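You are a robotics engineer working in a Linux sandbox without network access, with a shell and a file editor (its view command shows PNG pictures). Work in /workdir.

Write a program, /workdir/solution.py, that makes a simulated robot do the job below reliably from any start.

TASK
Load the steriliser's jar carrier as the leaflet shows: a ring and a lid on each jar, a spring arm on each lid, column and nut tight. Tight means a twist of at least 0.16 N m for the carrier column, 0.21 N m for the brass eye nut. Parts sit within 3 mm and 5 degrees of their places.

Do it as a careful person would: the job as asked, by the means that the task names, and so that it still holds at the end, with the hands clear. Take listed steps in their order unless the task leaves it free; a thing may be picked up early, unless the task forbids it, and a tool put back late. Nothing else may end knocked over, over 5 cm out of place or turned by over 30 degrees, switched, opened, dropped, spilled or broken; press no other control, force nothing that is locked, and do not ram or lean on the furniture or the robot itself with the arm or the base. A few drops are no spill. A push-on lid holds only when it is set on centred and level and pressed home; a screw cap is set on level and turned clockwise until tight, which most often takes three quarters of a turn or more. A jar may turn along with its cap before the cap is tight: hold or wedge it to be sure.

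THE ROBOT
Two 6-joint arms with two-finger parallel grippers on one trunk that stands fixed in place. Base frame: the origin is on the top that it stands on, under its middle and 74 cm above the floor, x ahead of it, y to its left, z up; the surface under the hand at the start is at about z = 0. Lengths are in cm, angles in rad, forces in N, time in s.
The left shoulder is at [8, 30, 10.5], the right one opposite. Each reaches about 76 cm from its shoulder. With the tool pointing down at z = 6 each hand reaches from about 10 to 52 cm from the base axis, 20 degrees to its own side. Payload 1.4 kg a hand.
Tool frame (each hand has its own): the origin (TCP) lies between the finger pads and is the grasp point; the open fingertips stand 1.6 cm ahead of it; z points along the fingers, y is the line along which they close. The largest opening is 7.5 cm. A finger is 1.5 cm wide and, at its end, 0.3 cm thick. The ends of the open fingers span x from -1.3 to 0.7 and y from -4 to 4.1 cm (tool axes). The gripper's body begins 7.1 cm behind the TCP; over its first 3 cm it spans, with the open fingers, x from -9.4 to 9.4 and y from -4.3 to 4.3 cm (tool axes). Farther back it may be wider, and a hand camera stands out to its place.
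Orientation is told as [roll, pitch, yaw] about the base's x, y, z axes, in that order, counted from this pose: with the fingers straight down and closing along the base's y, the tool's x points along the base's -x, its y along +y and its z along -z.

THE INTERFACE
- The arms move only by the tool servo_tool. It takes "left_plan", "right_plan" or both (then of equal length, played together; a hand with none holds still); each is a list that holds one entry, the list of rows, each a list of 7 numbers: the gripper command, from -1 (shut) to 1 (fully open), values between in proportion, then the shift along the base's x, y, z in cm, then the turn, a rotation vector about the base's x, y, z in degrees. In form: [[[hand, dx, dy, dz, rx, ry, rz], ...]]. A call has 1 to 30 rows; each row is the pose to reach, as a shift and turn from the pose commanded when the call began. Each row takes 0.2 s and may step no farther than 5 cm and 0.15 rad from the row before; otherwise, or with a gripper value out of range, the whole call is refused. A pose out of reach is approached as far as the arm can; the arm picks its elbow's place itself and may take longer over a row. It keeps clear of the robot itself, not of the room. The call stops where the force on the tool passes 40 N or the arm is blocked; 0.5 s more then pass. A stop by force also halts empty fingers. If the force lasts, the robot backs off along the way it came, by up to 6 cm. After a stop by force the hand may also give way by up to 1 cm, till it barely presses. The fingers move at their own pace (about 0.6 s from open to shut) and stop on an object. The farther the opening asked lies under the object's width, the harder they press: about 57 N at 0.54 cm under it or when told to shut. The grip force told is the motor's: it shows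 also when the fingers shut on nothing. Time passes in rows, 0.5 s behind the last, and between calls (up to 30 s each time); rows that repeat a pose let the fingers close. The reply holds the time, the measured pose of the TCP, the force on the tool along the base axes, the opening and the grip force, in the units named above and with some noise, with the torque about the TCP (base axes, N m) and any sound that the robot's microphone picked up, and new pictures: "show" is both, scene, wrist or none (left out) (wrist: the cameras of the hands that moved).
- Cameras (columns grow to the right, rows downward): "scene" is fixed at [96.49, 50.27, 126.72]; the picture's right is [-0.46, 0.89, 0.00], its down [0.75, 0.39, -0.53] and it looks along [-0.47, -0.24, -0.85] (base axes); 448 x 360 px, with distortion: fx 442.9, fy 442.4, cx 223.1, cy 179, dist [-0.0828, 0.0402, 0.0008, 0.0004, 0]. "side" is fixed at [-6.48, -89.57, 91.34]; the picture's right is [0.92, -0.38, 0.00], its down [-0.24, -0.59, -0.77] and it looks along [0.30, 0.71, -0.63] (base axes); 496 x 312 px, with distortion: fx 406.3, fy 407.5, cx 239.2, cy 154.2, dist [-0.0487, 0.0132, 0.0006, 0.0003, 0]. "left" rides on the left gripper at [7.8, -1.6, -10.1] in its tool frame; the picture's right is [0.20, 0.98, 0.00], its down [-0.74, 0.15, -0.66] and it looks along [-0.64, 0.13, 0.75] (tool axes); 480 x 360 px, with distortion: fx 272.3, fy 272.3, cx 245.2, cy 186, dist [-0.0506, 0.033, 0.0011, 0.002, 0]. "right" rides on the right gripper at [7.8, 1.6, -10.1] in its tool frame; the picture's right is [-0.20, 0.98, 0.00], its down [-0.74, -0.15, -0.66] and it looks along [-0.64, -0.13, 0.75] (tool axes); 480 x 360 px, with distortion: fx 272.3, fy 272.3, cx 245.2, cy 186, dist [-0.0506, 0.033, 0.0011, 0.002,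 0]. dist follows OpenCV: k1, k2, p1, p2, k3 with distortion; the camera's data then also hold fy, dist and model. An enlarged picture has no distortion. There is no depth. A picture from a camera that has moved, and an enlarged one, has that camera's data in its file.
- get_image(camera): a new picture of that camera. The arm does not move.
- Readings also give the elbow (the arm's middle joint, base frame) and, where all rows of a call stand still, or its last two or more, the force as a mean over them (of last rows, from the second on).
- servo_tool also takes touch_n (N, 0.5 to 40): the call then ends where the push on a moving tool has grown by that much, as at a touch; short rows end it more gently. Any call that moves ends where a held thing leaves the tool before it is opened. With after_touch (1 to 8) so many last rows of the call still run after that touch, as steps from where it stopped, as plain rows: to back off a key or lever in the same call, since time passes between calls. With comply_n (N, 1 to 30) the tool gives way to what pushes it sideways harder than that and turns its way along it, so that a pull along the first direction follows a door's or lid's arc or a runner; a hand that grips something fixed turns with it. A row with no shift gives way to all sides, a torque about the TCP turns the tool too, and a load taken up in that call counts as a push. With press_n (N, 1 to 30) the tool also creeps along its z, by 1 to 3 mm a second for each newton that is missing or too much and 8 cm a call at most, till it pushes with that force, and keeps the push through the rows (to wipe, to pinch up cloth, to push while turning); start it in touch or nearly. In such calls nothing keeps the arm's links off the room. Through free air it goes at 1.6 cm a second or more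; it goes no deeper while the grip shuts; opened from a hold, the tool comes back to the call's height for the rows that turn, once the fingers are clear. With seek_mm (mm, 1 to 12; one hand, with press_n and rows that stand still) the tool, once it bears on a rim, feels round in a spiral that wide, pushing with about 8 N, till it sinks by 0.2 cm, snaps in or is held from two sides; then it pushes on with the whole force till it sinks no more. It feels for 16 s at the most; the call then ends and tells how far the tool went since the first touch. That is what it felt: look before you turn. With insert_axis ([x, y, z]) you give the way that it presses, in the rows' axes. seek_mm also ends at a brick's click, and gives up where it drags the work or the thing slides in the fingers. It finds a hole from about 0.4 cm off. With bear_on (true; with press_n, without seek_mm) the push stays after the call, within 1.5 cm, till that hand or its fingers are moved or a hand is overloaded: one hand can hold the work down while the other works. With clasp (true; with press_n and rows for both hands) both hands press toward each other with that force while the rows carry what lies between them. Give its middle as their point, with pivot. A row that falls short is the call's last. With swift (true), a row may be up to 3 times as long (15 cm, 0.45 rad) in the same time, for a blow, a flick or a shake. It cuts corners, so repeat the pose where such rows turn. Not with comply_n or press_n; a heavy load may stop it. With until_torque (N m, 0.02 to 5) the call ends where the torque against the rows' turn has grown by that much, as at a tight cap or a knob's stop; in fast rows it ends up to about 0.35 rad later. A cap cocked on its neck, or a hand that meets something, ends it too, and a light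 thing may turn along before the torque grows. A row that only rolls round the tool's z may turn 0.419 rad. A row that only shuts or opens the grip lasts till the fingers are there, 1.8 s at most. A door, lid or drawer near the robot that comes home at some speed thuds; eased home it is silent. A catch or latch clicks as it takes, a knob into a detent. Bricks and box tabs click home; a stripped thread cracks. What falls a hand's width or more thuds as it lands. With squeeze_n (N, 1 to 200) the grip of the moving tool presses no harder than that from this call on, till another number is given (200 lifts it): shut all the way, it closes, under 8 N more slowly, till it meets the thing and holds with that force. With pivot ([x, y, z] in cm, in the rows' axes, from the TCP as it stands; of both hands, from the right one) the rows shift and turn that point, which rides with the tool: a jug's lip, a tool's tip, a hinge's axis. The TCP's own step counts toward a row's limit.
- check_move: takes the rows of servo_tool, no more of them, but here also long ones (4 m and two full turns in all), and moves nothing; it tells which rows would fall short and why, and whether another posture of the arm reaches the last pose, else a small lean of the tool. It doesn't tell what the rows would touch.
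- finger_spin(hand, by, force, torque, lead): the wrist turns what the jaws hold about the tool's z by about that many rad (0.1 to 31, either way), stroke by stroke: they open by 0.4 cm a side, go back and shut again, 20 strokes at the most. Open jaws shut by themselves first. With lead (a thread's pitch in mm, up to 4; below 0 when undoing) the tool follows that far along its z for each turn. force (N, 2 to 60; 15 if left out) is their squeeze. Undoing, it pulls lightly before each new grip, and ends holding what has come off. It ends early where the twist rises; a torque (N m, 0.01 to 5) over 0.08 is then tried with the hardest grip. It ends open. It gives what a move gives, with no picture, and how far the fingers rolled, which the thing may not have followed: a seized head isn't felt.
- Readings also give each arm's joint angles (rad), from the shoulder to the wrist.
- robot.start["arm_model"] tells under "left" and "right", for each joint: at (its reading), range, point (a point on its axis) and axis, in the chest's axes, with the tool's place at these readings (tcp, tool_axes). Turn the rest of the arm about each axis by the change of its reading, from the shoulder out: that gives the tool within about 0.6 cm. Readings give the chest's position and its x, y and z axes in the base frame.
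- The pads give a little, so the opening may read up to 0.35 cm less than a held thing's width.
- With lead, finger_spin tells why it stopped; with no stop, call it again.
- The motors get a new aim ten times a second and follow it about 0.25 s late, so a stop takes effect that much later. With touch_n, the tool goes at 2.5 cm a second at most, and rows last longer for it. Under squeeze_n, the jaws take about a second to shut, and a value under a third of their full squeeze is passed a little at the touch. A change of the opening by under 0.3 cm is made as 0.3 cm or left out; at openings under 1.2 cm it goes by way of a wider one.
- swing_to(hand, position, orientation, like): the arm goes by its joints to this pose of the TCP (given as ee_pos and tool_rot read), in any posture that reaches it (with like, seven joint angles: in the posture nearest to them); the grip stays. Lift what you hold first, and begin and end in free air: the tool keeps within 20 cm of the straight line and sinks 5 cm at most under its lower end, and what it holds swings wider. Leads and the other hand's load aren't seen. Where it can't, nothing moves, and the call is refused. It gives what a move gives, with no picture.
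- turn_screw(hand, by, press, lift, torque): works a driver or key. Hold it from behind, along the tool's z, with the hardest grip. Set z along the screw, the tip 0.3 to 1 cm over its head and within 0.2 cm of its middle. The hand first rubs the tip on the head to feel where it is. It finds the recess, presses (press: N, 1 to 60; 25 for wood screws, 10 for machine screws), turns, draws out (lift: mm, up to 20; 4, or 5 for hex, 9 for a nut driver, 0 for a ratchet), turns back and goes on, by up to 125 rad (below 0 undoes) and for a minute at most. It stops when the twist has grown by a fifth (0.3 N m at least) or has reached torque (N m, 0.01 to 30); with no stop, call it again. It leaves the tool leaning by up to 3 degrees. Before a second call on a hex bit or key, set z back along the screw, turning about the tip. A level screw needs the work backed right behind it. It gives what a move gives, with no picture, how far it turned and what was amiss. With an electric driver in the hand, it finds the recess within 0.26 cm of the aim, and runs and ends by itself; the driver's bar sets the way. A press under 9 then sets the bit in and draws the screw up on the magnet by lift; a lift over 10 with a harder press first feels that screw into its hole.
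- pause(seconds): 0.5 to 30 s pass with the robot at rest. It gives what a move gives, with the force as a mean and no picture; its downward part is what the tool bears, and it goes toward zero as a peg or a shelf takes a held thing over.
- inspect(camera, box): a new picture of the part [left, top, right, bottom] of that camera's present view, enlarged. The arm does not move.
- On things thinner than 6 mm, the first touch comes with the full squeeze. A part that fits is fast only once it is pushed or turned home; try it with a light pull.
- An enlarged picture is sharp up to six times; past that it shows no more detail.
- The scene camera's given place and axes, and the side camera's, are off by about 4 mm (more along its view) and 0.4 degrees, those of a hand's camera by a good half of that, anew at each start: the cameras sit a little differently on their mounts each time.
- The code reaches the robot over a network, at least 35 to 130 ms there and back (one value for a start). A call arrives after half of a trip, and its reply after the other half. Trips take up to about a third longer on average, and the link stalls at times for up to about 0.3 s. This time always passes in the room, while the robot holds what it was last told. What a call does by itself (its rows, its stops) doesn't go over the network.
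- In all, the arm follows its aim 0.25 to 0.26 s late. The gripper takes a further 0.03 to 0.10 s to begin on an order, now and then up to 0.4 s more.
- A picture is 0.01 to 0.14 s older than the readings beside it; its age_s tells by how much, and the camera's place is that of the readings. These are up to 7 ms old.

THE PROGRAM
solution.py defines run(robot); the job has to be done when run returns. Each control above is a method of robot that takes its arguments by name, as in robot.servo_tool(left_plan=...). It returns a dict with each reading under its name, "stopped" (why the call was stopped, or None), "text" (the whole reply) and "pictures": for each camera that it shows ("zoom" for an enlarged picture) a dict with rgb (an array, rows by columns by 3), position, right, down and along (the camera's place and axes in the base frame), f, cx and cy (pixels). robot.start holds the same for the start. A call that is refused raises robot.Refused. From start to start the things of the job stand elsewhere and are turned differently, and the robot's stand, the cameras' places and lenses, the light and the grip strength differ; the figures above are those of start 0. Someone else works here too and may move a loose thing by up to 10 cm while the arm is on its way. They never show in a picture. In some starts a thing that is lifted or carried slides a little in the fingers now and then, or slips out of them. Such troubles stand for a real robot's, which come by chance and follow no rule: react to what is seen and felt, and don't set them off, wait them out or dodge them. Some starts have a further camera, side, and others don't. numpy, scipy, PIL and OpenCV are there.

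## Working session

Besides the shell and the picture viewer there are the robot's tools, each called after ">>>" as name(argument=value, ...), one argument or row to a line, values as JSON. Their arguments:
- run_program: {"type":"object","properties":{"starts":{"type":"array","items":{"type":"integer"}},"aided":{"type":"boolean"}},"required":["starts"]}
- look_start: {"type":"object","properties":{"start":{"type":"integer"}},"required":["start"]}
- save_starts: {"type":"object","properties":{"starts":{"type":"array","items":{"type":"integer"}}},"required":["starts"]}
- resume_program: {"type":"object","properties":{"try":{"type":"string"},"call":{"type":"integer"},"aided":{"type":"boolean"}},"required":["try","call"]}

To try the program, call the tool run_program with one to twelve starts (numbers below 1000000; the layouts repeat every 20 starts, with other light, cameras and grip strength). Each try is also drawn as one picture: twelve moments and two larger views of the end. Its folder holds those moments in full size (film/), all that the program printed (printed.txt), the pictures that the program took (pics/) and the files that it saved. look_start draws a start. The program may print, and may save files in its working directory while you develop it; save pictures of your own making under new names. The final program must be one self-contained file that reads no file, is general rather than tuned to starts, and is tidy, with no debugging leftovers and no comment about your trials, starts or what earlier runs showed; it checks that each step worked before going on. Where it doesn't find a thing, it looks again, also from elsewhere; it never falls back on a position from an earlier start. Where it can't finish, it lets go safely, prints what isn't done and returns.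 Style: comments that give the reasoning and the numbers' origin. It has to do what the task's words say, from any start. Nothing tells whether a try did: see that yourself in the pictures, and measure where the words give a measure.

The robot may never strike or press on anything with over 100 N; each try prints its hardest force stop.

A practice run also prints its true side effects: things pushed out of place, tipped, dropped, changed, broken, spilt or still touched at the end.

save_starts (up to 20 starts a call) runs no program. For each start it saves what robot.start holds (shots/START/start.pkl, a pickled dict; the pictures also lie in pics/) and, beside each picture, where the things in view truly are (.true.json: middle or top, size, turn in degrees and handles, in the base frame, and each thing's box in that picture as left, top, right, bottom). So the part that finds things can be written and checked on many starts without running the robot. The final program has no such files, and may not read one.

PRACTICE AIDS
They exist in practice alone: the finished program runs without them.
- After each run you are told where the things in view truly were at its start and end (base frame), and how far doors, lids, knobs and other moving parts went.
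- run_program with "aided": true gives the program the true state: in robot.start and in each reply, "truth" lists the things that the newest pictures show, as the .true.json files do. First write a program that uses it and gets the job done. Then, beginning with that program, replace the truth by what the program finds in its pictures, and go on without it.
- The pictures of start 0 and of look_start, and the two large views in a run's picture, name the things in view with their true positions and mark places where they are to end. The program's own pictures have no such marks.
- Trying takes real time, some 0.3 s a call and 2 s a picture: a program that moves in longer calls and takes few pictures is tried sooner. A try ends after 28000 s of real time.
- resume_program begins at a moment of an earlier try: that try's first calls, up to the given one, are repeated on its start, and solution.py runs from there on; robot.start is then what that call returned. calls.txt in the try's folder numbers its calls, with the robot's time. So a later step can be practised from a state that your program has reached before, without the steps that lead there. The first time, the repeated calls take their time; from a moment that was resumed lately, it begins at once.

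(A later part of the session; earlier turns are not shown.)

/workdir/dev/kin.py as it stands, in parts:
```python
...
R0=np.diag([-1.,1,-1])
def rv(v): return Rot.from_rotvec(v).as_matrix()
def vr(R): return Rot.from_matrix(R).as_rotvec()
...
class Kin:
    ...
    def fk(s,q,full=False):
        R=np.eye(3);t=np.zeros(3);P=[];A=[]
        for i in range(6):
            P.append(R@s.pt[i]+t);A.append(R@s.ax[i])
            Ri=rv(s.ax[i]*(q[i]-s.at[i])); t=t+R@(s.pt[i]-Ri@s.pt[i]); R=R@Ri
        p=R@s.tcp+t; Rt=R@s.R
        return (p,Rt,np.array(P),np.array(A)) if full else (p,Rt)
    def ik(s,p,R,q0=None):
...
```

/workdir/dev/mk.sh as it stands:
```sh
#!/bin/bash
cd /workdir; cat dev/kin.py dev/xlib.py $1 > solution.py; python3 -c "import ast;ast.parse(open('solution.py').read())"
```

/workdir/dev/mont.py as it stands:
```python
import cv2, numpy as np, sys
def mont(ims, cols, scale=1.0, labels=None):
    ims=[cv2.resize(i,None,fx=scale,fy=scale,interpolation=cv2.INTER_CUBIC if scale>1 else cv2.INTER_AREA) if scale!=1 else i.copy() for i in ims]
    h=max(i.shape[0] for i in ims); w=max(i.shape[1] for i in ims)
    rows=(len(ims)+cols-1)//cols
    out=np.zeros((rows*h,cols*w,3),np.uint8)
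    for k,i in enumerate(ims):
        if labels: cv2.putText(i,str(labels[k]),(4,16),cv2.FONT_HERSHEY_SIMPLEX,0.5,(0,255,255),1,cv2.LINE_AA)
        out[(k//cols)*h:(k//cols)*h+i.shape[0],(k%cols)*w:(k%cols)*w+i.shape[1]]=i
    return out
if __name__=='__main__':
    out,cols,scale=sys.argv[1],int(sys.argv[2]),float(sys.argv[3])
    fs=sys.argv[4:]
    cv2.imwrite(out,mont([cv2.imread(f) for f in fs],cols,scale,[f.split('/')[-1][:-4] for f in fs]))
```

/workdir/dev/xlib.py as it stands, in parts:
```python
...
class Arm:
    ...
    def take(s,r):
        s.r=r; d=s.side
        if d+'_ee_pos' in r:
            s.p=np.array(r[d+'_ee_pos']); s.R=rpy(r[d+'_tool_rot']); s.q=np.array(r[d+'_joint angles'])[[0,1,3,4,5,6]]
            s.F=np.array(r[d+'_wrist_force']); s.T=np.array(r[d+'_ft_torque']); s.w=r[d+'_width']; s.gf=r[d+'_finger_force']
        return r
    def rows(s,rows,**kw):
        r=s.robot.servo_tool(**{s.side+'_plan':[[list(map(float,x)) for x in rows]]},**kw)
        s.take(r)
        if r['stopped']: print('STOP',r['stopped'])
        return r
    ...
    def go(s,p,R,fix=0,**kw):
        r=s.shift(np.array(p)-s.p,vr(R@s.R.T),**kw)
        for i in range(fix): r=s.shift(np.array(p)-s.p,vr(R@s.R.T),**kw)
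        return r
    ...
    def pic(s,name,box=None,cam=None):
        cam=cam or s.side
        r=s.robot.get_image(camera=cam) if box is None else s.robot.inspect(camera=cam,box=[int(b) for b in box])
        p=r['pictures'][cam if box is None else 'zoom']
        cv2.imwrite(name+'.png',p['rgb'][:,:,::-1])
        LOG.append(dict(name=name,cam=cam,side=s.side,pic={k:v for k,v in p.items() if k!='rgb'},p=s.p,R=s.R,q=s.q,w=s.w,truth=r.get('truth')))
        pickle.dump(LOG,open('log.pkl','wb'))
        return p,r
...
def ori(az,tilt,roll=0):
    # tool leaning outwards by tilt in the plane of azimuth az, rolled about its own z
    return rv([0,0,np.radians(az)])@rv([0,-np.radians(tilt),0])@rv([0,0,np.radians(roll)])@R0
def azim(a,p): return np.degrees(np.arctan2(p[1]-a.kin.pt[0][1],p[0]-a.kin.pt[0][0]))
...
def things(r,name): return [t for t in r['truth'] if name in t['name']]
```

>>> run_program(
  starts=[0],
  aided=true,
)

```text
start 0: the program ran to its end; ended at 51 s after 75 calls; force stops 0; side effects: none; picture: runs/003_start0/film.png
truly, at the start (base frame, cm): round carrier base middle [27.9, 13.1, 1.0], turned 77.0 degrees; small cherry jar middle [20.1, 56.4, 3.9], turned -41.0 degrees; rubber jar ring middle [26.7, -6.1, 1.8], turned -90.0 degrees; glass jar lid middle [35.7, -15.6, 1.5], turned -90.0 degrees; small cherry jar middle [17.1, 42.7, 3.5], turned 117.0 degrees; rubber jar ring middle [26.7, -15.6, 1.8], turned -90.0 degrees; glass jar lid middle [50.5, -25.0, 1.2], turned -89.0 degrees; small cherry jar middle [35.8, 55.5, 4.3], turned -90.0 degrees; rubber jar ring middle [26.6, -25.1, 1.8], turned -90.0 degrees; glass jar lid middle [46.4, -1.7, 1.5], turned 88.0 degrees; small cherry jar middle [48.8,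 56.9, 4.3], turned -153.0 degrees; rubber jar ring middle [35.7, -6.1, 1.8], turned -90.0 degrees; glass jar lid middle [49.6, -11.2, 1.4], turned -107.0 degrees; four-armed lid spring middle [40.3, 40.0, 2.5], turned -45.0 degrees; carrier column middle [17.7, 32.4, 1.4], turned 100.0 degrees; brass eye nut middle [36.6, -21.4, 2.2], turned 161.0 degrees
truly, at the end (base frame, cm): round carrier base middle [27.9, 13.1, 1.0], turned 77.0 degrees; small cherry jar middle [20.1, 56.4, 3.9], turned -41.0 degrees; rubber jar ring middle [26.7, -6.1, 1.8], turned -90.0 degrees; glass jar lid middle [35.7, -15.6, 1.5], turned -90.0 degrees; small cherry jar middle [17.1, 42.7, 3.5], turned 117.0 degrees; rubber jar ring middle [26.7, -15.6, 1.8], turned -90.0 degrees; glass jar lid middle [50.5, -25.0, 1.2], turned -89.0 degrees; small cherry jar middle [35.8, 55.5, 4.3], turned -90.0 degrees; rubber jar ring middle [26.6, -25.1, 1.8], turned -90.0 degrees; glass jar lid middle [46.4, -1.7, 1.5], turned 88.0 degrees; small cherry jar middle [48.8, 56.9, 4.3], turned -153.0 degrees; rubber jar ring middle [35.7, -6.1, 1.8], turned -90.0 degrees; glass jar lid middle [49.6, -11.2, 1.4], turned -107.0 degrees; four-armed lid spring middle [40.3, 40.0, 2.5], turned -45.0 degrees; carrier column middle [17.7, 32.4, 1.4], turned 100.0 degrees; brass eye nut middle [36.6, -21.4, 2.2], turned 161.0 degrees
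 [25.75 14.07 12.  ] [2.29 3.2  0.87]
b12 t 33.3 p [25.72 14.51 12.19] rpy [  0.2  10.5 -38. ] F [-2.8  4.8 -2.1] T [-0.02 -0.07 -0.09] w 7.49 gf 0.0 q [0.667 0.251 1.602 1.471 1.574 0.003]
   want [25.75 14.07 12.  ] [-0.43 -0.28  0.36]
a13 t 34.3 p [21.99 17.45 12.61] rpy [  0.1   4.2 -37.8] F [ 2.3 -1.1  3. ] T [ 0.05  0.02 -0.03] w 7.49 gf 0.0 q [ 0.665 -0.03   1.866  1.377  1.571  0.005]
   want [22.68 17.13 12.  ] [-2.65 -3.24  0.1 ]
b13 t 35.0 p [22.74 16.99 11.62] rpy [  0.    0.  -37.5] F [ 2.9 -2.6  1.8] T [ 0.1   0.04 -0.01] w 7.49 gf 0.1 q [ 0.66  -0.059  1.918  1.285  1.571  0.005]
   want [22.68 17.13 12.  ] [ 0.    0.   -0.13]
clock: 35.0
left_ee_pos: [22.74, 16.99, 11.62]
left_tool_rot: [0.0, 0.0, -0.655]
left_wrist_force: [2.9, -2.6, 1.8]
left_ft_torque: [0.1, 0.04, -0.01]
left_width: 7.49
left_finger_force: 0.1
left_joint angles: [0.66, -0.059, 0.0, 1.918, 1.285, 1.571, 0.005]
left_elbow: [6.3, 29.71, 36.89]
right_ee_pos: [40.1, -29.33, 12.22]
right_tool_rot: [0.017, 0.002, 0.021]
right_wrist_force: [0.2, 0.3, 0.1]
right_ft_torque: [-0.01, 0.01, -0.02]
right_width: 7.49
right_finger_force: 0.1
right_joint angles: [0.012, 0.447, 0.0, 1.288, 1.408, 1.553, -0.009]
right_elbow: [19.4, -29.82, 34.29]
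left joints allow a turn about the tool's z of: [2.094, -2.094]
chest position: [-0.01, 0.01, 10.5]
chest axes: [[1.0, 0.0, 0.0], [0.0, 1.0, 0.0], [0.0, 0.0, 1.0]]
column t 37.6 p [13.66 26.8  12.24] rpy [ -0.9 -11.6  -0.3] F [ 0.9 -2.   1.3] T [-0.09 -0.07 -0.08] w 7.49 gf 0.1 q [ 0.328 -0.775  2.292  1.428  1.62   0.318]
jar t 41.1 p [41.36 52.52 12.15] rpy [ 0.2 -8.5 32.5] F [-7.7 -5.3 -4.1] T [-0.04 -0.07 -0.07] w 7.49 gf 0.0 q [-0.565  0.653  0.955  1.386  1.576  0.002]
spring t 43.6 p [32.67 37.78 11.92] rpy [  0.  -10.   16.6] F [3.5 1.  1.3] T [-0.05  0.07  0.  ] w 7.49 gf 0.1 q [-0.283  0.026  1.806  1.134  1.573  0.007]
nut t 45.6 p [ 31.2  -22.94   7.97] rpy [ 0.  -1.  15.7] F [4.7 0.4 1. ] T [0.06 0.14 0.03] w 7.49 gf 0.1 q [ 0.272  0.126  1.869  1.127  1.571 -0.002]
glass t 47.4 p [ 30.95 -17.94   8.05] rpy [-0.4 -1.8 26.1] F [-3.5 -2.6 -1.3] T [ 0.08 -0.01  0.06] w 7.49 gf 0.1 q [ 0.454  0.171  1.812  1.126  1.578 -0.002]
rubber t 49.6 p [ 22.91 -10.66   8.05] rpy [ 0.1  0.  48.9] F [2.7 3.  0.3] T [ 0.1  -0.05  0.02] w 7.49 gf 0.0 q [ 0.852  0.126  1.871  1.147  1.569 -0.002]
shut t 50.9 p [ 22.77 -10.72   7.98] rpy [ 0.1  0.2 49. ] F [ 3.6  4.  -0.6] T [ 0.08 -0.01  0.  ] w 0.0 gf 44.0 q [ 0.855  0.124  1.874  1.147  1.569 -0.002]
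```

```bash
cd /workdir; R=runs/003_start0; head -40 $R/printed.txt | cut -c1-260; python3 dev/mont.py v/a.png 4 1 $R/base*.png; python3 dev/mont.py v/b.png 4 1 $R/column*.png $R/jar*.png $R/spring*.png $R/nut*.png $R/glass*.png $R/rubber*.png $R/shut*.png $R/hand*.png
```

```text
<class 'list'> [{'name': 'round carrier base', 'centre': [27.9, 13.1, 1.0], 'size': [20.0, 20.0, 2.0], 'yaw': 77.0, 'tilt': 0, 'foot_top_z': [0.0, 2.0]}, {'name': 'small cherry jar', 'centre': [20.1, 56.4, 3.9], 'size': [5.4, 5.4, 7.0], 'yaw': -41.0, 'tilt': 1
a0 t 1.9 p [22.81 16.98 11.97] rpy [ -1.1   0.8 -38.3] F [ 3.6 -1.5  0.3] T [ 0.    0.02 -0.02] w 7.49 gf 0.1 q [ 0.649 -0.045  1.894  1.307  1.553 -0.021]
   want [22.68 17.13 12.  ] [ 0.41 -1.34  0.6 ]
b0 t 2.6 p [22.6  17.22 12.1 ] rpy [  0.2   0.4 -37.4] F [ 4.  -1.5  1.6] T [-0.02  0.08 -0.06] w 7.49 gf 0.0 q [ 0.658 -0.065  1.906  1.307  1.574  0.003]
   want [22.68 17.13 12.  ] [-0.43 -0.18 -0.25]
a1 t 3.7 p [24.1  16.05  8.66] rpy [  0.4  -0.6 -37.4] F [ 0.3 -0.3  1.7] T [ 0.05  0.08 -0.01] w 7.49 gf 0.0 q [0.66  0.005 1.972 1.154 1.578 0.007]
   want [24.42 15.79  8.  ] [ 0.03  0.7  -0.25]
b1 t 4.4 p [24.68 15.62  8.01] rpy [  0.3  -1.3 -37.3] F [0.  0.  2.8] T [ 0.02  0.12 -0.02] w 7.49 gf 0.1 q [0.66  0.024 1.976 1.119 1.576 0.007]
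   want [24.42 15.79  8.  ] [ 0.57  1.22 -0.36]
a2 t 6.3 p [21.63 12.58 10.2 ] rpy [1.4 1.2 5.9] F [ 0.5  1.4 -3. ] T [-0.03 -0.1  -0.04] w 7.49 gf 0.0 q [ 0.705 -0.002  1.923  1.253  1.573  0.808]
   want [21.35 12.26 12.  ] [-1.28 -1.36  1.45]
b2 t 7.2 p [21.57 12.07 12.1 ] rpy [-0.4 -0.5  7.9] F [ 1.6  0.6 -2.8] T [-0.03 -0.15 -0.02] w 7.49 gf 0.0 q [ 0.716 -0.042  1.881  1.29   1.573  0.855]
   want [21.35 12.26 12.  ] [ 0.34  0.51 -0.57]
a3 t 9.0 p [23.26  8.17 12.79] rpy [-1.5  0.  51.1] F [-2.6  4.  -3. ] T [-0.01 -0.01 -0.06] w 7.49 gf 0.1 q [ 0.744 -0.024  1.84   1.3    1.573  1.637]
   want [23.87  7.88 12.  ] [0.92 1.17 1.23]
b3 t 9.8 p [23.84  7.69 12.  ] rpy [ 0.4 -0.1 53.3] F [-2.9  2.6 -2.6] T [-0.05 -0.05 -0.06] w 7.49 gf 0.0 q [0.744 0.028 1.819 1.302 1.573 1.676]
   want [23.87  7.88 12.  ] [-0.33 -0.25 -0.95]
a4 t 14.2 p [27.39 18.91 12.08] rpy [  0.1   0.3 -80. ] F [ 2.2 -3.3  1.7] T [0.   0.01 0.06] w 7.49 gf 0.1 q [ 0.613 -0.005  1.85   1.3    1.576 -0.784]
   want [27.06 19.65 12.  ] [-0.3   0.07 -2.68]
b4 t 15.0 p [27.12 19.73 12.05] rpy [  0.1   0.3 -83.7] F [ 1.9 -2.9  1.6] T [ 0.03 -0.01  0.08] w 7.49 gf 0.0 q [ 0.599 -0.04   1.883  1.3    1.576 -0.86 ]
   want [27.06 19.65 12.  ] [-0.3   0.08  1.05]
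a5 t 16.9 p [31.13 19.1  11.99] rpy [  -0.3    0.2 -127.2] F [-4.1  1.2 -1.9] T [ 0.08 -0.05  0.05] w 7.49 gf 0.1 q [ 0.572 -0.014  1.861  1.3    1.576 -1.648]
   want [31.93 18.32 12.  ] [-0.36 -0.09 -0.46]
b5 t 17.6 p [32.   18.48 12.01] rpy [  -0.3    0.2 -128.1] F [-4.   1.7 -2.9] T [ 0.07 -0.01  0.07] w 7.49 gf 0.0 q [ 0.574  0.023  1.822  1.3    1.574 -1.662]
   want [31.93 18.32 12.  ] [-0.36 -0.09  0.45]
a6 t 20.8 p [22.73 17.2  14.85] rpy [  0.2  -1.9 -40.3] F [ 3.3 -1.2  0.5] T [-0.05 -0.08 -0.02] w 7.49 gf 0.0 q [ 0.663 -0.093  1.815  1.386  1.574 -0.04 ]
   want [21.37 18.14 15.  ] [1.06 1.58 2.62]
b6 t 21.6 p [21.33 17.96 15.11] rpy [  0.2  -0.4 -36.7] F [ 3.7 -1.1  1.9] T [-0.07 -0.07 -0.05] w 7.49 gf 0.0 q [ 0.663 -0.127  1.841  1.422  1.574  0.023]
   want [21.37 18.14 15.  ] [ 0.11  0.42 -0.99]
a7 t 22.6 p [25.62 18.2  11.91] rpy [  0.    3.3 -36. ] F [-4.   1.5 -1.7] T [0.   0.07 0.03] w 7.49 gf 0.1 q [ 0.559  0.056  1.803  1.34   1.574 -0.07 ]
   want [27.68 17.13 12.  ] [-1.99 -2.66 -1.68]
b7 t 23.4 p [27.85 16.94 12.27] rpy [  0.3  -0.6 -37.9] F [-3.9  1.  -2.3] T [0.08 0.07 0.07] w 7.49 gf 0.1 q [ 0.559  0.089  1.74   1.302  1.574 -0.103]
   want [27.68 17.13 12.  ] [0.16 0.67 0.27]
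a8 t 24.6 p [19.36 16.64 11.9 ] rpy [ -0.1  -1.9 -39.5] F [ 2.9 -1.2  1.2] T [-0.04 -0.08 -0.04] w 7.49 gf 0.1 q [ 0.768 -0.18   2.007  1.283  1.573  0.079]
   want [17.68 17.13 12.  ] [1.27 1.41 1.88]
b8 t 25.4 p [17.91 16.84 11.91] rpy [  0.   -0.8 -37.2] F [ 3.  -2.2  1.2] T [-0.09 -0.05 -0.04] w 7.49 gf 0.0 q [ 0.799 -0.208  2.033  1.304  1.573  0.15 ]
   want [17.68 17.13 12.  ] [ 0.49  0.64 -0.48]
a9 t 26.4 p [21.72 22.26 11.9 ] rpy [  0.3   0.  -34.6] F [-3.3  2.  -1.5] T [-0.06 -0.04  0.05] w 7.49 gf 0.1 q [ 0.49  -0.204  2.032  1.314  1.576 -0.113]
   want [22.68 22.13 12.  ] [-0.23  0.17 -3.05]
b9 t 27.2 p [22.39 22.38 11.82] rpy [  0.1   0.9 -39. ] F [-4.   1.  -2.1] T [ 0.01 -0.06  0.05] w 7.49 gf 0.0 q [ 0.487 -0.169  2.011  1.316  1.576 -0.194]
```

View /workdir/v/a.png

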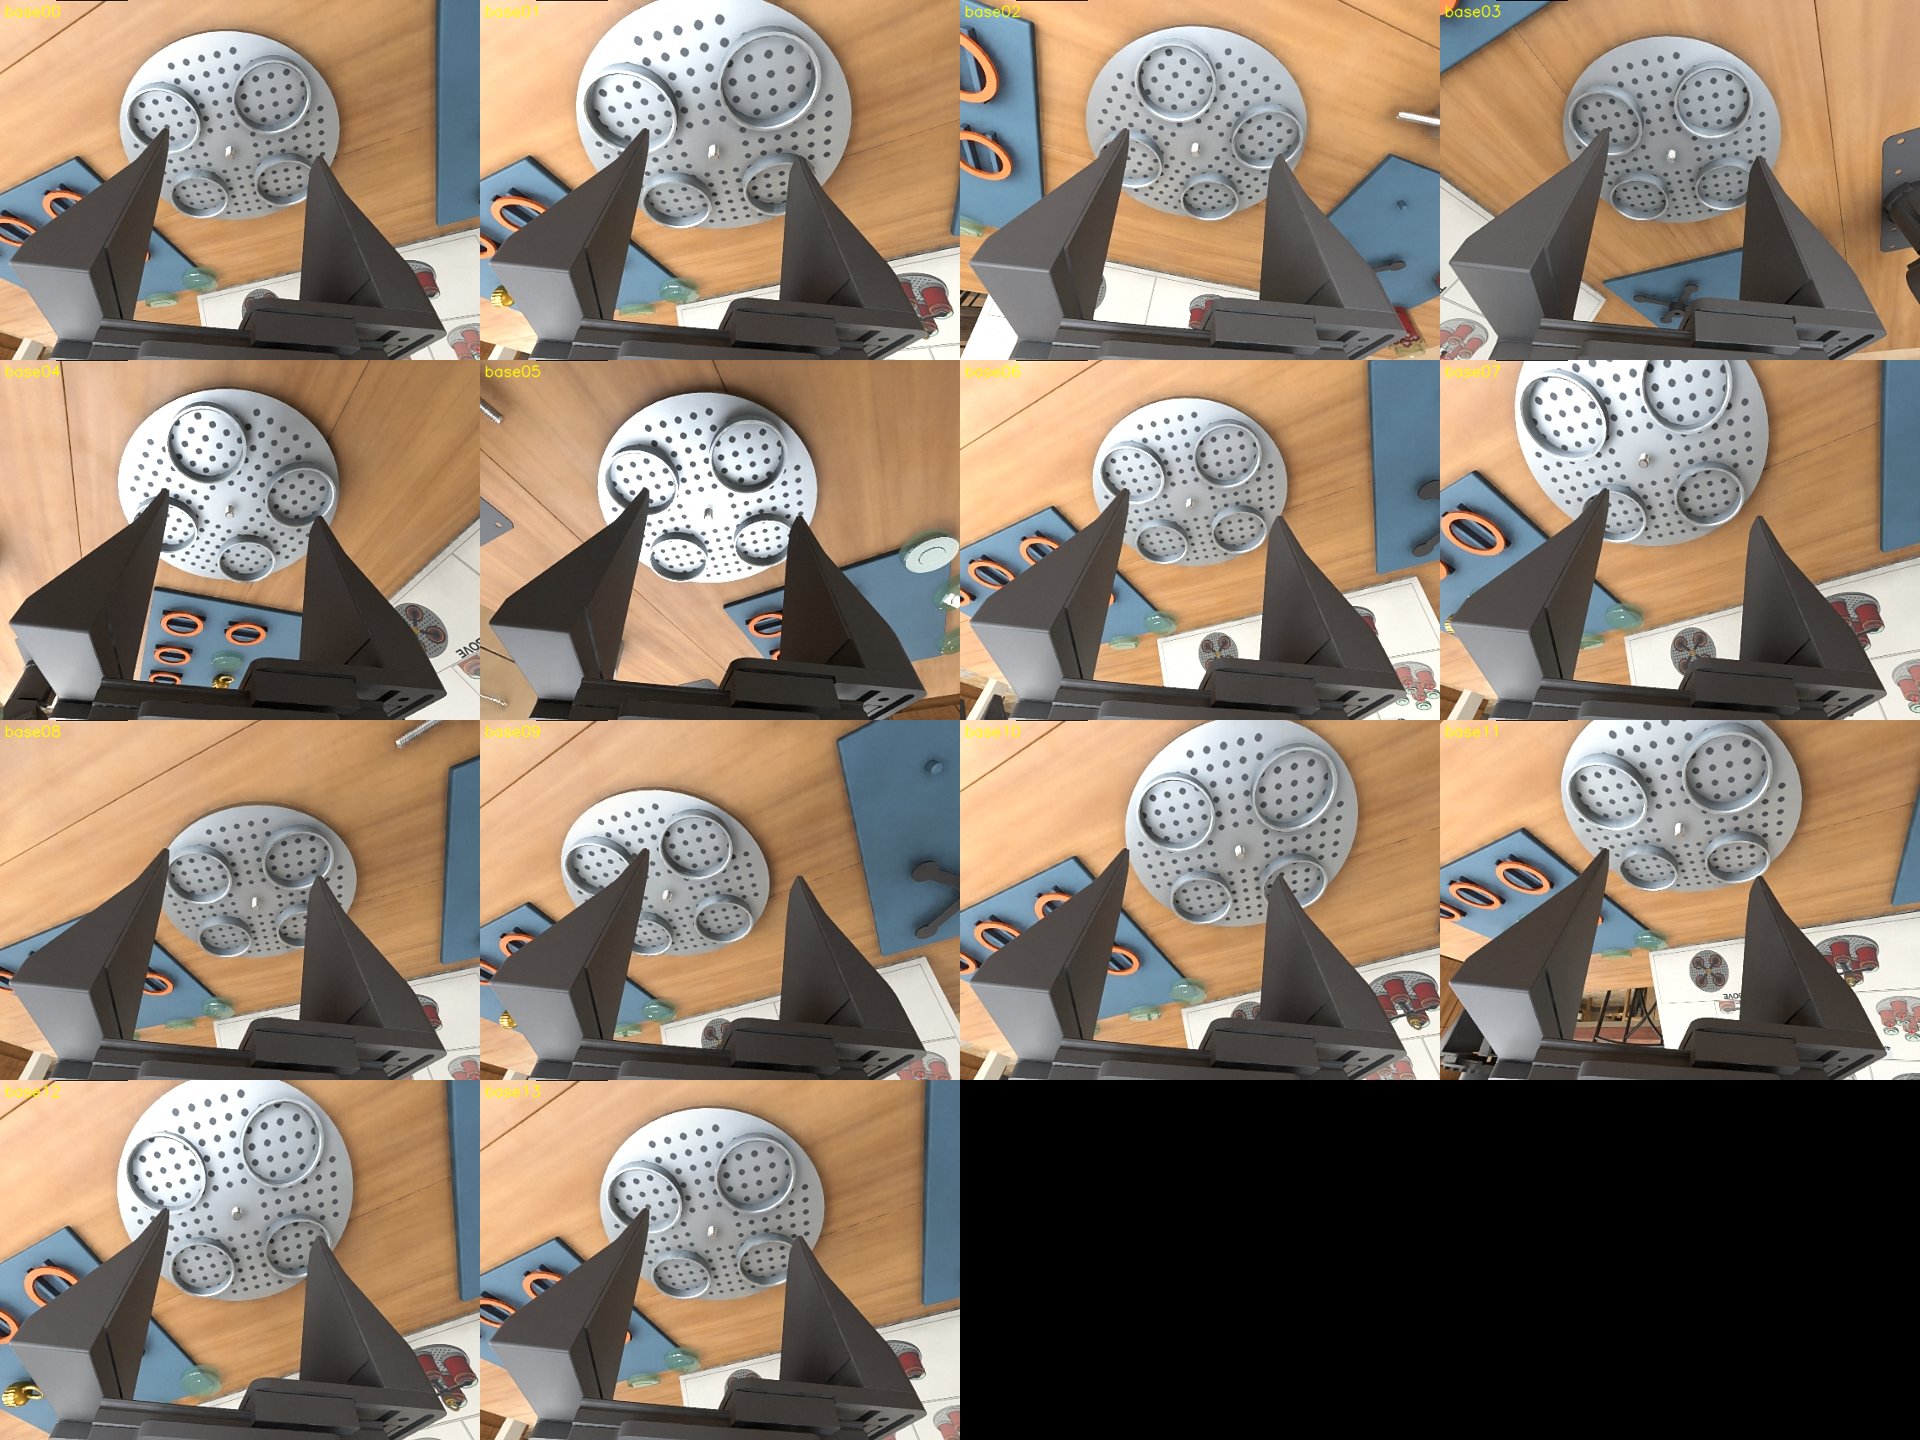

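View /workdir/v/b.png

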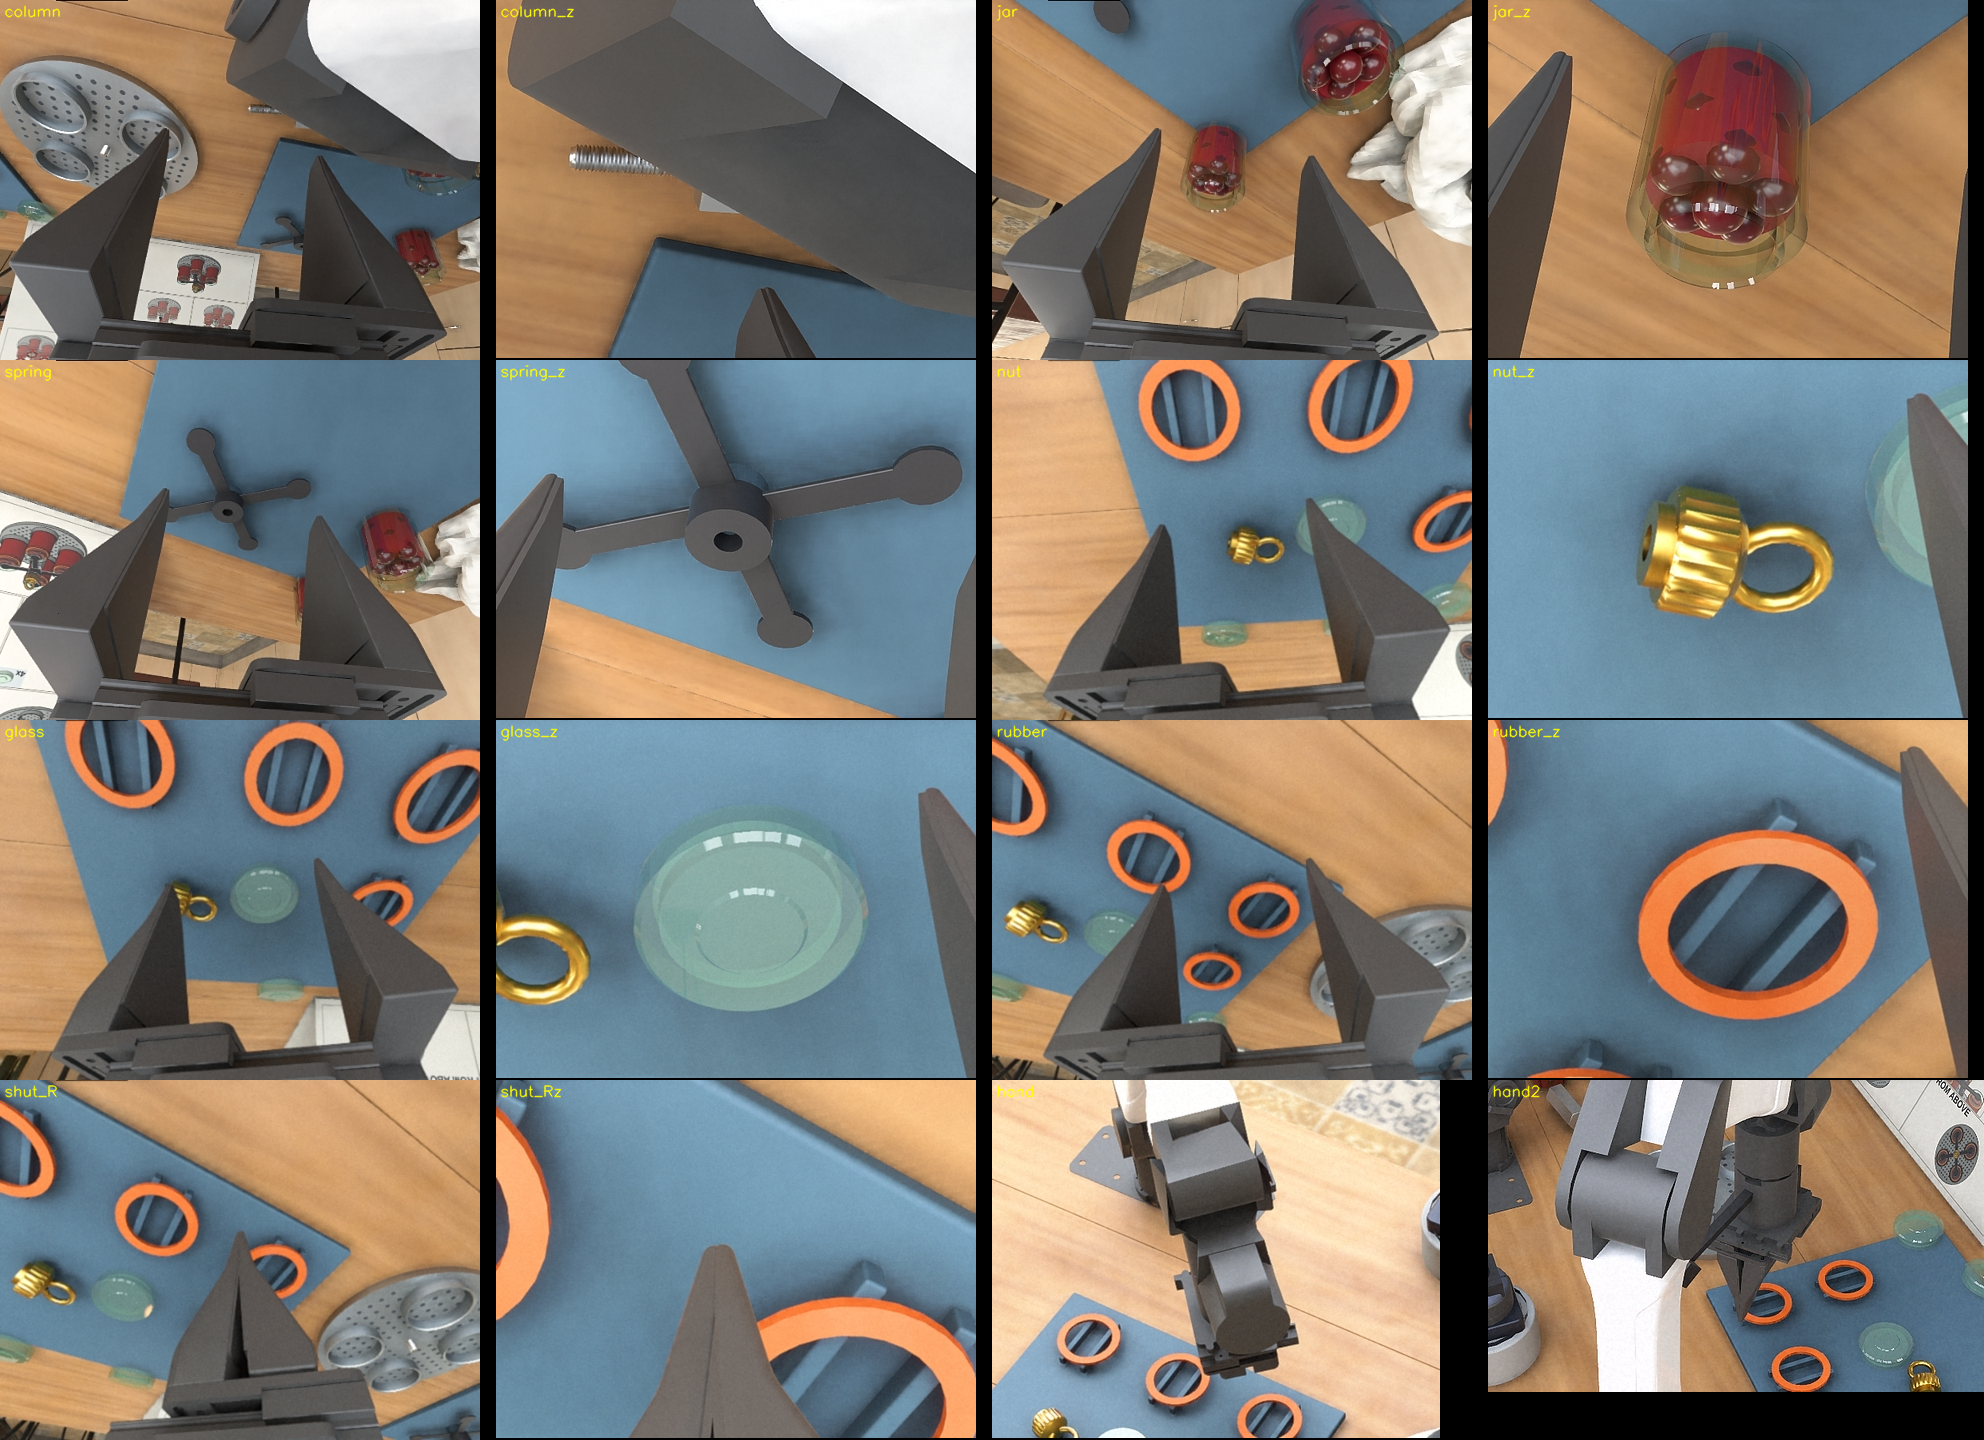

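```bash
cd /workdir; cat > dev/cam.py <<'E'
import numpy as np, cv2, json
def load(path):
    p=json.load(open(path[:-4]+'.json')); p={k:(np.array(v) if isinstance(v,list) else v) for k,v in p.items()}
    p['rgb']=cv2.imread(path)[:,:,::-1].copy(); return p
def pr(p,X):
    d=np.asarray(X,float)-p['position']; z=d@p['along']; x=d@p['right']/z;y=d@p['down']/z
    if 'dist' in p:
        k1,k2,p1,p2,k3=p['dist']; r2=x*x+y*y; s=1+k1*r2+k2*r2*r2
        x,y=x*s+2*p1*x*y+p2*(r2+2*x*x), y*s+p1*(r2+2*y*y)+2*p2*x*y
    return np.stack([p['f']*x+p['cx'],p.get('fy',p['f'])*y+p['cy']],-1)
def rect(p,c,z,half,res,yaw=0):
    g=np.arange(-half,half+1e-6,res); U,V=np.meshgrid(g,-g); a=np.radians(yaw)
    X=np.stack([c[0]+U*np.cos(a)-V*np.sin(a),c[1]+U*np.sin(a)+V*np.cos(a),np.full_like(U,z)],-1)
    u=pr(p,X).astype(np.float32)
    return cv2.remap(p['rgb'],u[...,0],u[...,1],cv2.INTER_CUBIC)
E
python3 - <<'E'
import sys,pickle; sys.path.insert(0,'dev')
from cam import *
p=load('runs/002_start18/pics/006_zoom.png')
a=rect(p,[31.9,23.4],0.6,12,0.03,-94)
L=pickle.load(open('runs/003_start0/log.pkl','rb'))
e=[l for l in L if l['name']=='base01'][0]; p=dict(e['pic']); p['rgb']=cv2.imread('runs/003_start0/base01.png')[:,:,::-1].copy()
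b=rect(p,[27.9,13.1],0.6,12,0.03,77)
im=np.hstack([a,b])[:,:,::-1].copy()
for o in (0,801):
  for i in range(-12,13,2):
    cv2.line(im,(o+400+int(i/0.03),0),(o+400+int(i/0.03),10),(0,255,255)); cv2.line(im,(o,400+int(i/0.03)),(o+10,400+int(i/0.03)),(0,255,255))
  cv2.drawMarker(im,(o+400,400),(0,0,255))
cv2.imwrite('v/a.png',im)
E
```

```text
(no output)
```

View /workdir/v/a.png

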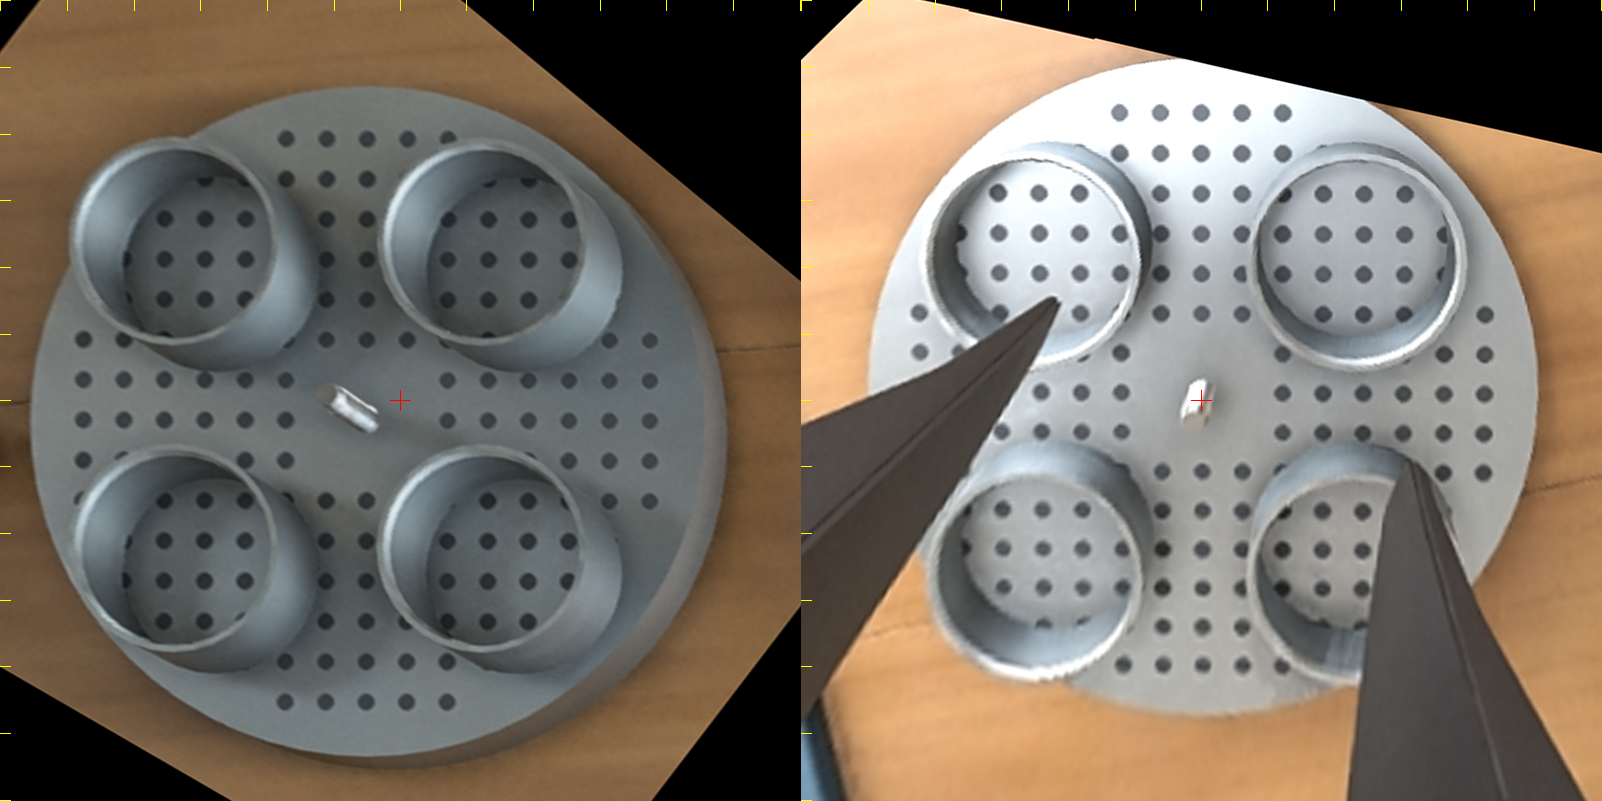

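```bash
cd /workdir; cat > dev/dots.py <<'E'
import numpy as np, cv2
from scipy.spatial.transform import Rotation as Rot
from scipy.optimize import least_squares
from scipy.spatial import cKDTree
from cam import *
GRID=np.array([(i*1.2,j*1.2) for i in range(-8,9) for j in range(-8,9) if 2.0<np.hypot(i,j)*1.2<9.0])
def find_dots(p,c,z=0.6,half=13,res=0.05):
    a=rect(p,c,z,half,res).astype(np.float32).mean(2)
    a=np.log(a+8)
    g=cv2.GaussianBlur(a,(0,0),0.12/res)
    k=int(0.75/res)|1
    bh=cv2.morphologyEx(g,cv2.MORPH_BLACKHAT,cv2.getStructuringElement(cv2.MORPH_ELLIPSE,(k,k)))
    m=(bh==cv2.dilate(bh,np.ones((k,k))))&(bh>0.1)
    out=[]
    r=int(0.45/res); yy,xx=np.mgrid[-r:r+1,-r:r+1]; disc=np.hypot(xx,yy)<=r; rim=disc&(np.hypot(xx,yy)>r-1.5)
    for y,x in zip(*np.nonzero(m)):
        if min(x,y)<r or max(x,y)>=a.shape[0]-r: continue
        w=a[y-r:y+r+1,x-r:x+r+1]; lo=g[y,x]; ring=w[rim]; bg=np.median(ring)
        if bg-lo<0.1 or np.percentile(ring,5)<bg-0.35*(bg-lo) or np.percentile(ring,95)>bg+0.5*(bg-lo): continue
        ww=np.clip((bg-w)/(bg-lo)-0.3,0,0.5)*disc
        out.append([c[0]-half+res*(x+(ww*xx).sum()/ww.sum()),c[1]+half-res*(y+(ww*yy).sum()/ww.sum()),z])
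    X=np.array(out).reshape(-1,3); return X,pr(p,X)
def moved(p,x,piv):
    R=Rot.from_rotvec(x[3:]).as_matrix(); q=dict(p)
    q['position']=piv+x[:3]+R@(p['position']-piv)
    for k in('right','down','along'): q[k]=R@p[k]
    return q
def back(p,u,z):
    u=np.atleast_2d(u).astype(float); x=(u[:,0]-p['cx'])/p['f']; y=(u[:,1]-p['cy'])/p.get('fy',p['f'])
    if 'dist' in p:
        K=np.array([[p['f'],0,p['cx']],[0,p['fy'],p['cy']],[0,0,1]]); x,y=cv2.undistortPoints(u[:,None],K,np.array(p['dist'],float))[:,0].T
    d=x[:,None]*p['right']+y[:,None]*p['down']+p['along']
    return p['position']+d*((z-p['position'][2])/d[:,2])[:,None]
def fit(p,c,yaw,piv,z=0.6):
    X,U=find_dots(p,c,z); a=np.radians(yaw); Rz=np.array([[np.cos(a),-np.sin(a)],[np.sin(a),np.cos(a)]])
    G=np.c_[GRID@Rz.T+c[:2],np.full(len(GRID),z)]; T=cKDTree(G[:,:2]); best=None
    for dx in np.arange(-1.8,1.81,0.6):
      for dy in np.arange(-1.8,1.81,0.6):
        x=np.r_[dx,dy,0,0,0,0.]
        for rad,tol in((4,0.6),(6,0.45),(10,0.3),(10,0.15)):
            Y=back(moved(p,x,piv),U,z); d,i=T.query(Y[:,:2]); ok=(d<tol)&(np.linalg.norm(Y[:,:2]-c[:2],axis=1)<rad)
            if ok.sum()<6: break
            x=least_squares(lambda x:np.r_[(pr(moved(p,x,piv),G[i[ok]])-U[ok]).ravel(),x[3:]*3,0.3*x[2]*(rad<9)],x,loss='soft_l1',f_scale=0.3,max_nfev=6).x
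        else:
            if best is None or ok.sum()>best[0]: best=(ok.sum(),x,np.sqrt(((pr(moved(p,x,piv),G[i[ok]])-U[ok])**2).mean()),len(U))
    return best
E
python3 - <<'E'
import sys,pickle; sys.path.insert(0,'dev')
from dots import *
np.set_printoptions(precision=2,suppress=True,linewidth=200)
L=pickle.load(open('runs/003_start0/log.pkl','rb'))
for e in L:
    if not e['name'].startswith('base'): continue
    p=dict(e['pic']); p['rgb']=cv2.imread('runs/003_start0/%s.png'%e['name'])[:,:,::-1].copy()
    n,x,r,m=fit(p,np.array([27.9,13.1]),77,e['p'])
    print(e['name'],n,m,round(r,2),'dp',x[:3],'dr',np.degrees(x[3:]),'| tool',e['R'].T@x[:3],np.degrees(e['R'].T@x[3:]),e['q'])
E
```

```text
base00 101 101 0.1 dp [ 0.07 -0.07 -0.29] dr [-0.58 -1.54  0.15] | tool [-0.1  -0.01  0.29] [-0.48 -1.57 -0.16] [ 0.66 -0.07  1.91  1.31  1.57  0.  ]
base01 99 99 0.12 dp [ 0.07 -0.05 -0.22] dr [-0.52 -1.63  0.17] | tool [-0.08 -0.    0.23] [-0.58 -1.61 -0.17] [0.66 0.02 1.98 1.12 1.58 0.01]
base02 111 113 0.16 dp [ 0.12  0.06 -0.3 ] dr [-0.18 -1.9   0.14] | tool [-0.13  0.04  0.31] [ 0.44 -1.86 -0.13] [ 0.72 -0.04  1.88  1.29  1.57  0.85]
base03 105 105 0.11 dp [-0.14  0.1  -0.21] dr [ 0.05 -1.53  0.09] | tool [0.   0.17 0.21] [ 1.2  -0.96 -0.1 ] [0.74 0.03 1.82 1.3  1.57 1.68]
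base04 103 103 0.17 dp [-0.04 -0.34 -0.21] dr [-0.7  -1.5   0.06] | tool [-0.33 -0.07  0.21] [-1.42 -0.86 -0.07] [ 0.6  -0.04  1.88  1.3   1.58 -0.86]
base05 94 94 0.07 dp [-0.15 -0.34 -0.11] dr [-0.65 -1.22 -0.04] | tool [-0.36  0.1   0.11] [-1.36  0.24  0.03] [ 0.57  0.02  1.82  1.3   1.57 -1.66]
base06 111 111 0.12 dp [ 0.13 -0.15 -0.27] dr [-0.7  -1.81  0.15] | tool [-0.19 -0.05  0.27] [-0.52 -1.87 -0.15] [ 0.66 -0.13  1.84  1.42  1.57  0.02]
base07 106 108 0.23 dp [-0.02 -0.18 -0.21] dr [-0.42 -1.73  0.  ] | tool [-0.09 -0.15  0.21] [-0.73 -1.63 -0.  ] [ 0.56  0.09  1.74  1.3   1.57 -0.1 ]
base08 105 106 0.11 dp [ 0.16 -0.18 -0.32] dr [-0.79 -1.77  0.06] | tool [-0.23 -0.05  0.32] [-0.44 -1.89 -0.05] [ 0.8  -0.21  2.03  1.3   1.57  0.15]
base09 87 88 0.13 dp [ 0.13 -0.15 -0.27] dr [-0.54 -1.98 -0.01] | tool [-0.2  -0.04  0.27] [-0.83 -1.87 -0.  ] [ 0.49 -0.17  2.01  1.32  1.58 -0.19]
base10 115 117 0.17 dp [ 0.08 -0.04 -0.29] dr [-0.5  -1.69  0.1 ] | tool [-0.09  0.01  0.29] [-0.62 -1.65 -0.11] [0.79 0.06 1.77 1.32 1.57 0.14]
base11 105 105 0.12 dp [-0.07 -0.14 -0.14] dr [-0.45 -1.51  0.03] | tool [ 0.01 -0.15  0.14] [-0.56 -1.47  0.13] [ 0.65 -0.3   2.09  1.08  1.57 -0.  ]
base12 114 116 0.14 dp [ 0.28 -0.16 -0.45] dr [-0.76 -2.19  0.09] | tool [-0.39  0.04  0.38] [-0.72 -2.19 -0.23] [0.67 0.25 1.6  1.47 1.57 0.  ]
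base13 107 107 0.17 dp [-0.02 -0.05 -0.21] dr [-0.14 -1.53 -0.07] | tool [-0.01 -0.05  0.21] [-0.82 -1.3   0.07] [ 0.66 -0.06  1.92  1.28  1.57  0.01]
```

```bash
cd /workdir; cat > dev/e2.py <<'E'
def run(robot):
    np.set_printoptions(precision=3,suppress=True,linewidth=200)
    L=Arm(robot,'left')
    B=np.array(things(robot.start,'base')[0]['centre'])
    az=azim(L,B); R=ori(az,0); p=np.array([B[0],B[1],10.]); p[:2]-=5*np.array([np.cos(np.radians(az)),np.sin(np.radians(az))])
    e=Rot.from_matrix(R@R0).as_euler('xyz')
    r=L.take(robot.swing_to(hand='left',position=list(p),orientation=list(e))); print(r['text'])
    pc,Rc=p,R; qc,err=L.kin.ik(pc,Rc,L.q); q0=qc.copy()
    D=[]
    def cmd(q,n=1):
        nonlocal pc,Rc
        p,R=L.kin.fk(q); d=p-pc; w=vr(R@Rc.T)
        L.rows([[1,*(d*(i+1)/n),*np.degrees(w*(i+1)/n)] for i in range(n)]); pc,Rc=p,R
        qm,_=L.kin.ik(L.p,L.R,L.q)
        D.append(dict(qc=q.copy(),q=L.q,qm=qm,F=L.F,T=L.T,p=L.p,R=L.R,t=L.r['clock']))
    cmd(q0)
    for j in range(6):
        st=0.005 if j<3 else 0.012
        for k in [1,2,3,4,5,6,5,4,3,2,1,0,-1,-2,-3,-4,-5,-6,-4,-2,0,0]:
            q=q0.copy(); q[j]+=k*st; cmd(q)
            if k in (6,-6) or (k==0): L.pic('j%d_%03d'%(j,len(D)))
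    pickle.dump(D,open('D.pkl','wb'))
    k=0
    for (dx,dy,z,tilt,roll,side) in [(0,0,12,0,0,0),(0,0,5,0,0,0),(0,0,12,0,100,0),(0,0,12,0,-100,0),(0,0,18,20,0,0),(0,0,8,35,0,0),(0,0,8,0,0,25),(0,0,8,0,0,-25),(0,0,10,0,60,25),(0,0,10,0,-60,-25),(0,0,6,-15,0,0),(0,0,20,45,110,0),(0,0,20,45,-110,0),(0,0,12,0,0,0)]:
        R=rv([0,0,np.radians(az)])@rv([0,-np.radians(tilt),0])@rv([np.radians(side),0,0])@rv([0,0,np.radians(roll)])@R0
        view=R@np.array([-0.52,0.1,0.85]); cam=R@np.array([7.8,-1.6,-10.1])
        t=-(z+cam[2])/view[2]; p=np.array([B[0],B[1],0])-view*t-cam
        q,err=L.kin.ik(p,R,L.q)
        if err>0.1: print('skip',k); k+=1; continue
        L.go(p,R); L.pic('base%02d'%k); k+=1
E
dev/mk.sh dev/e2.py
```

```text
(no output)
```

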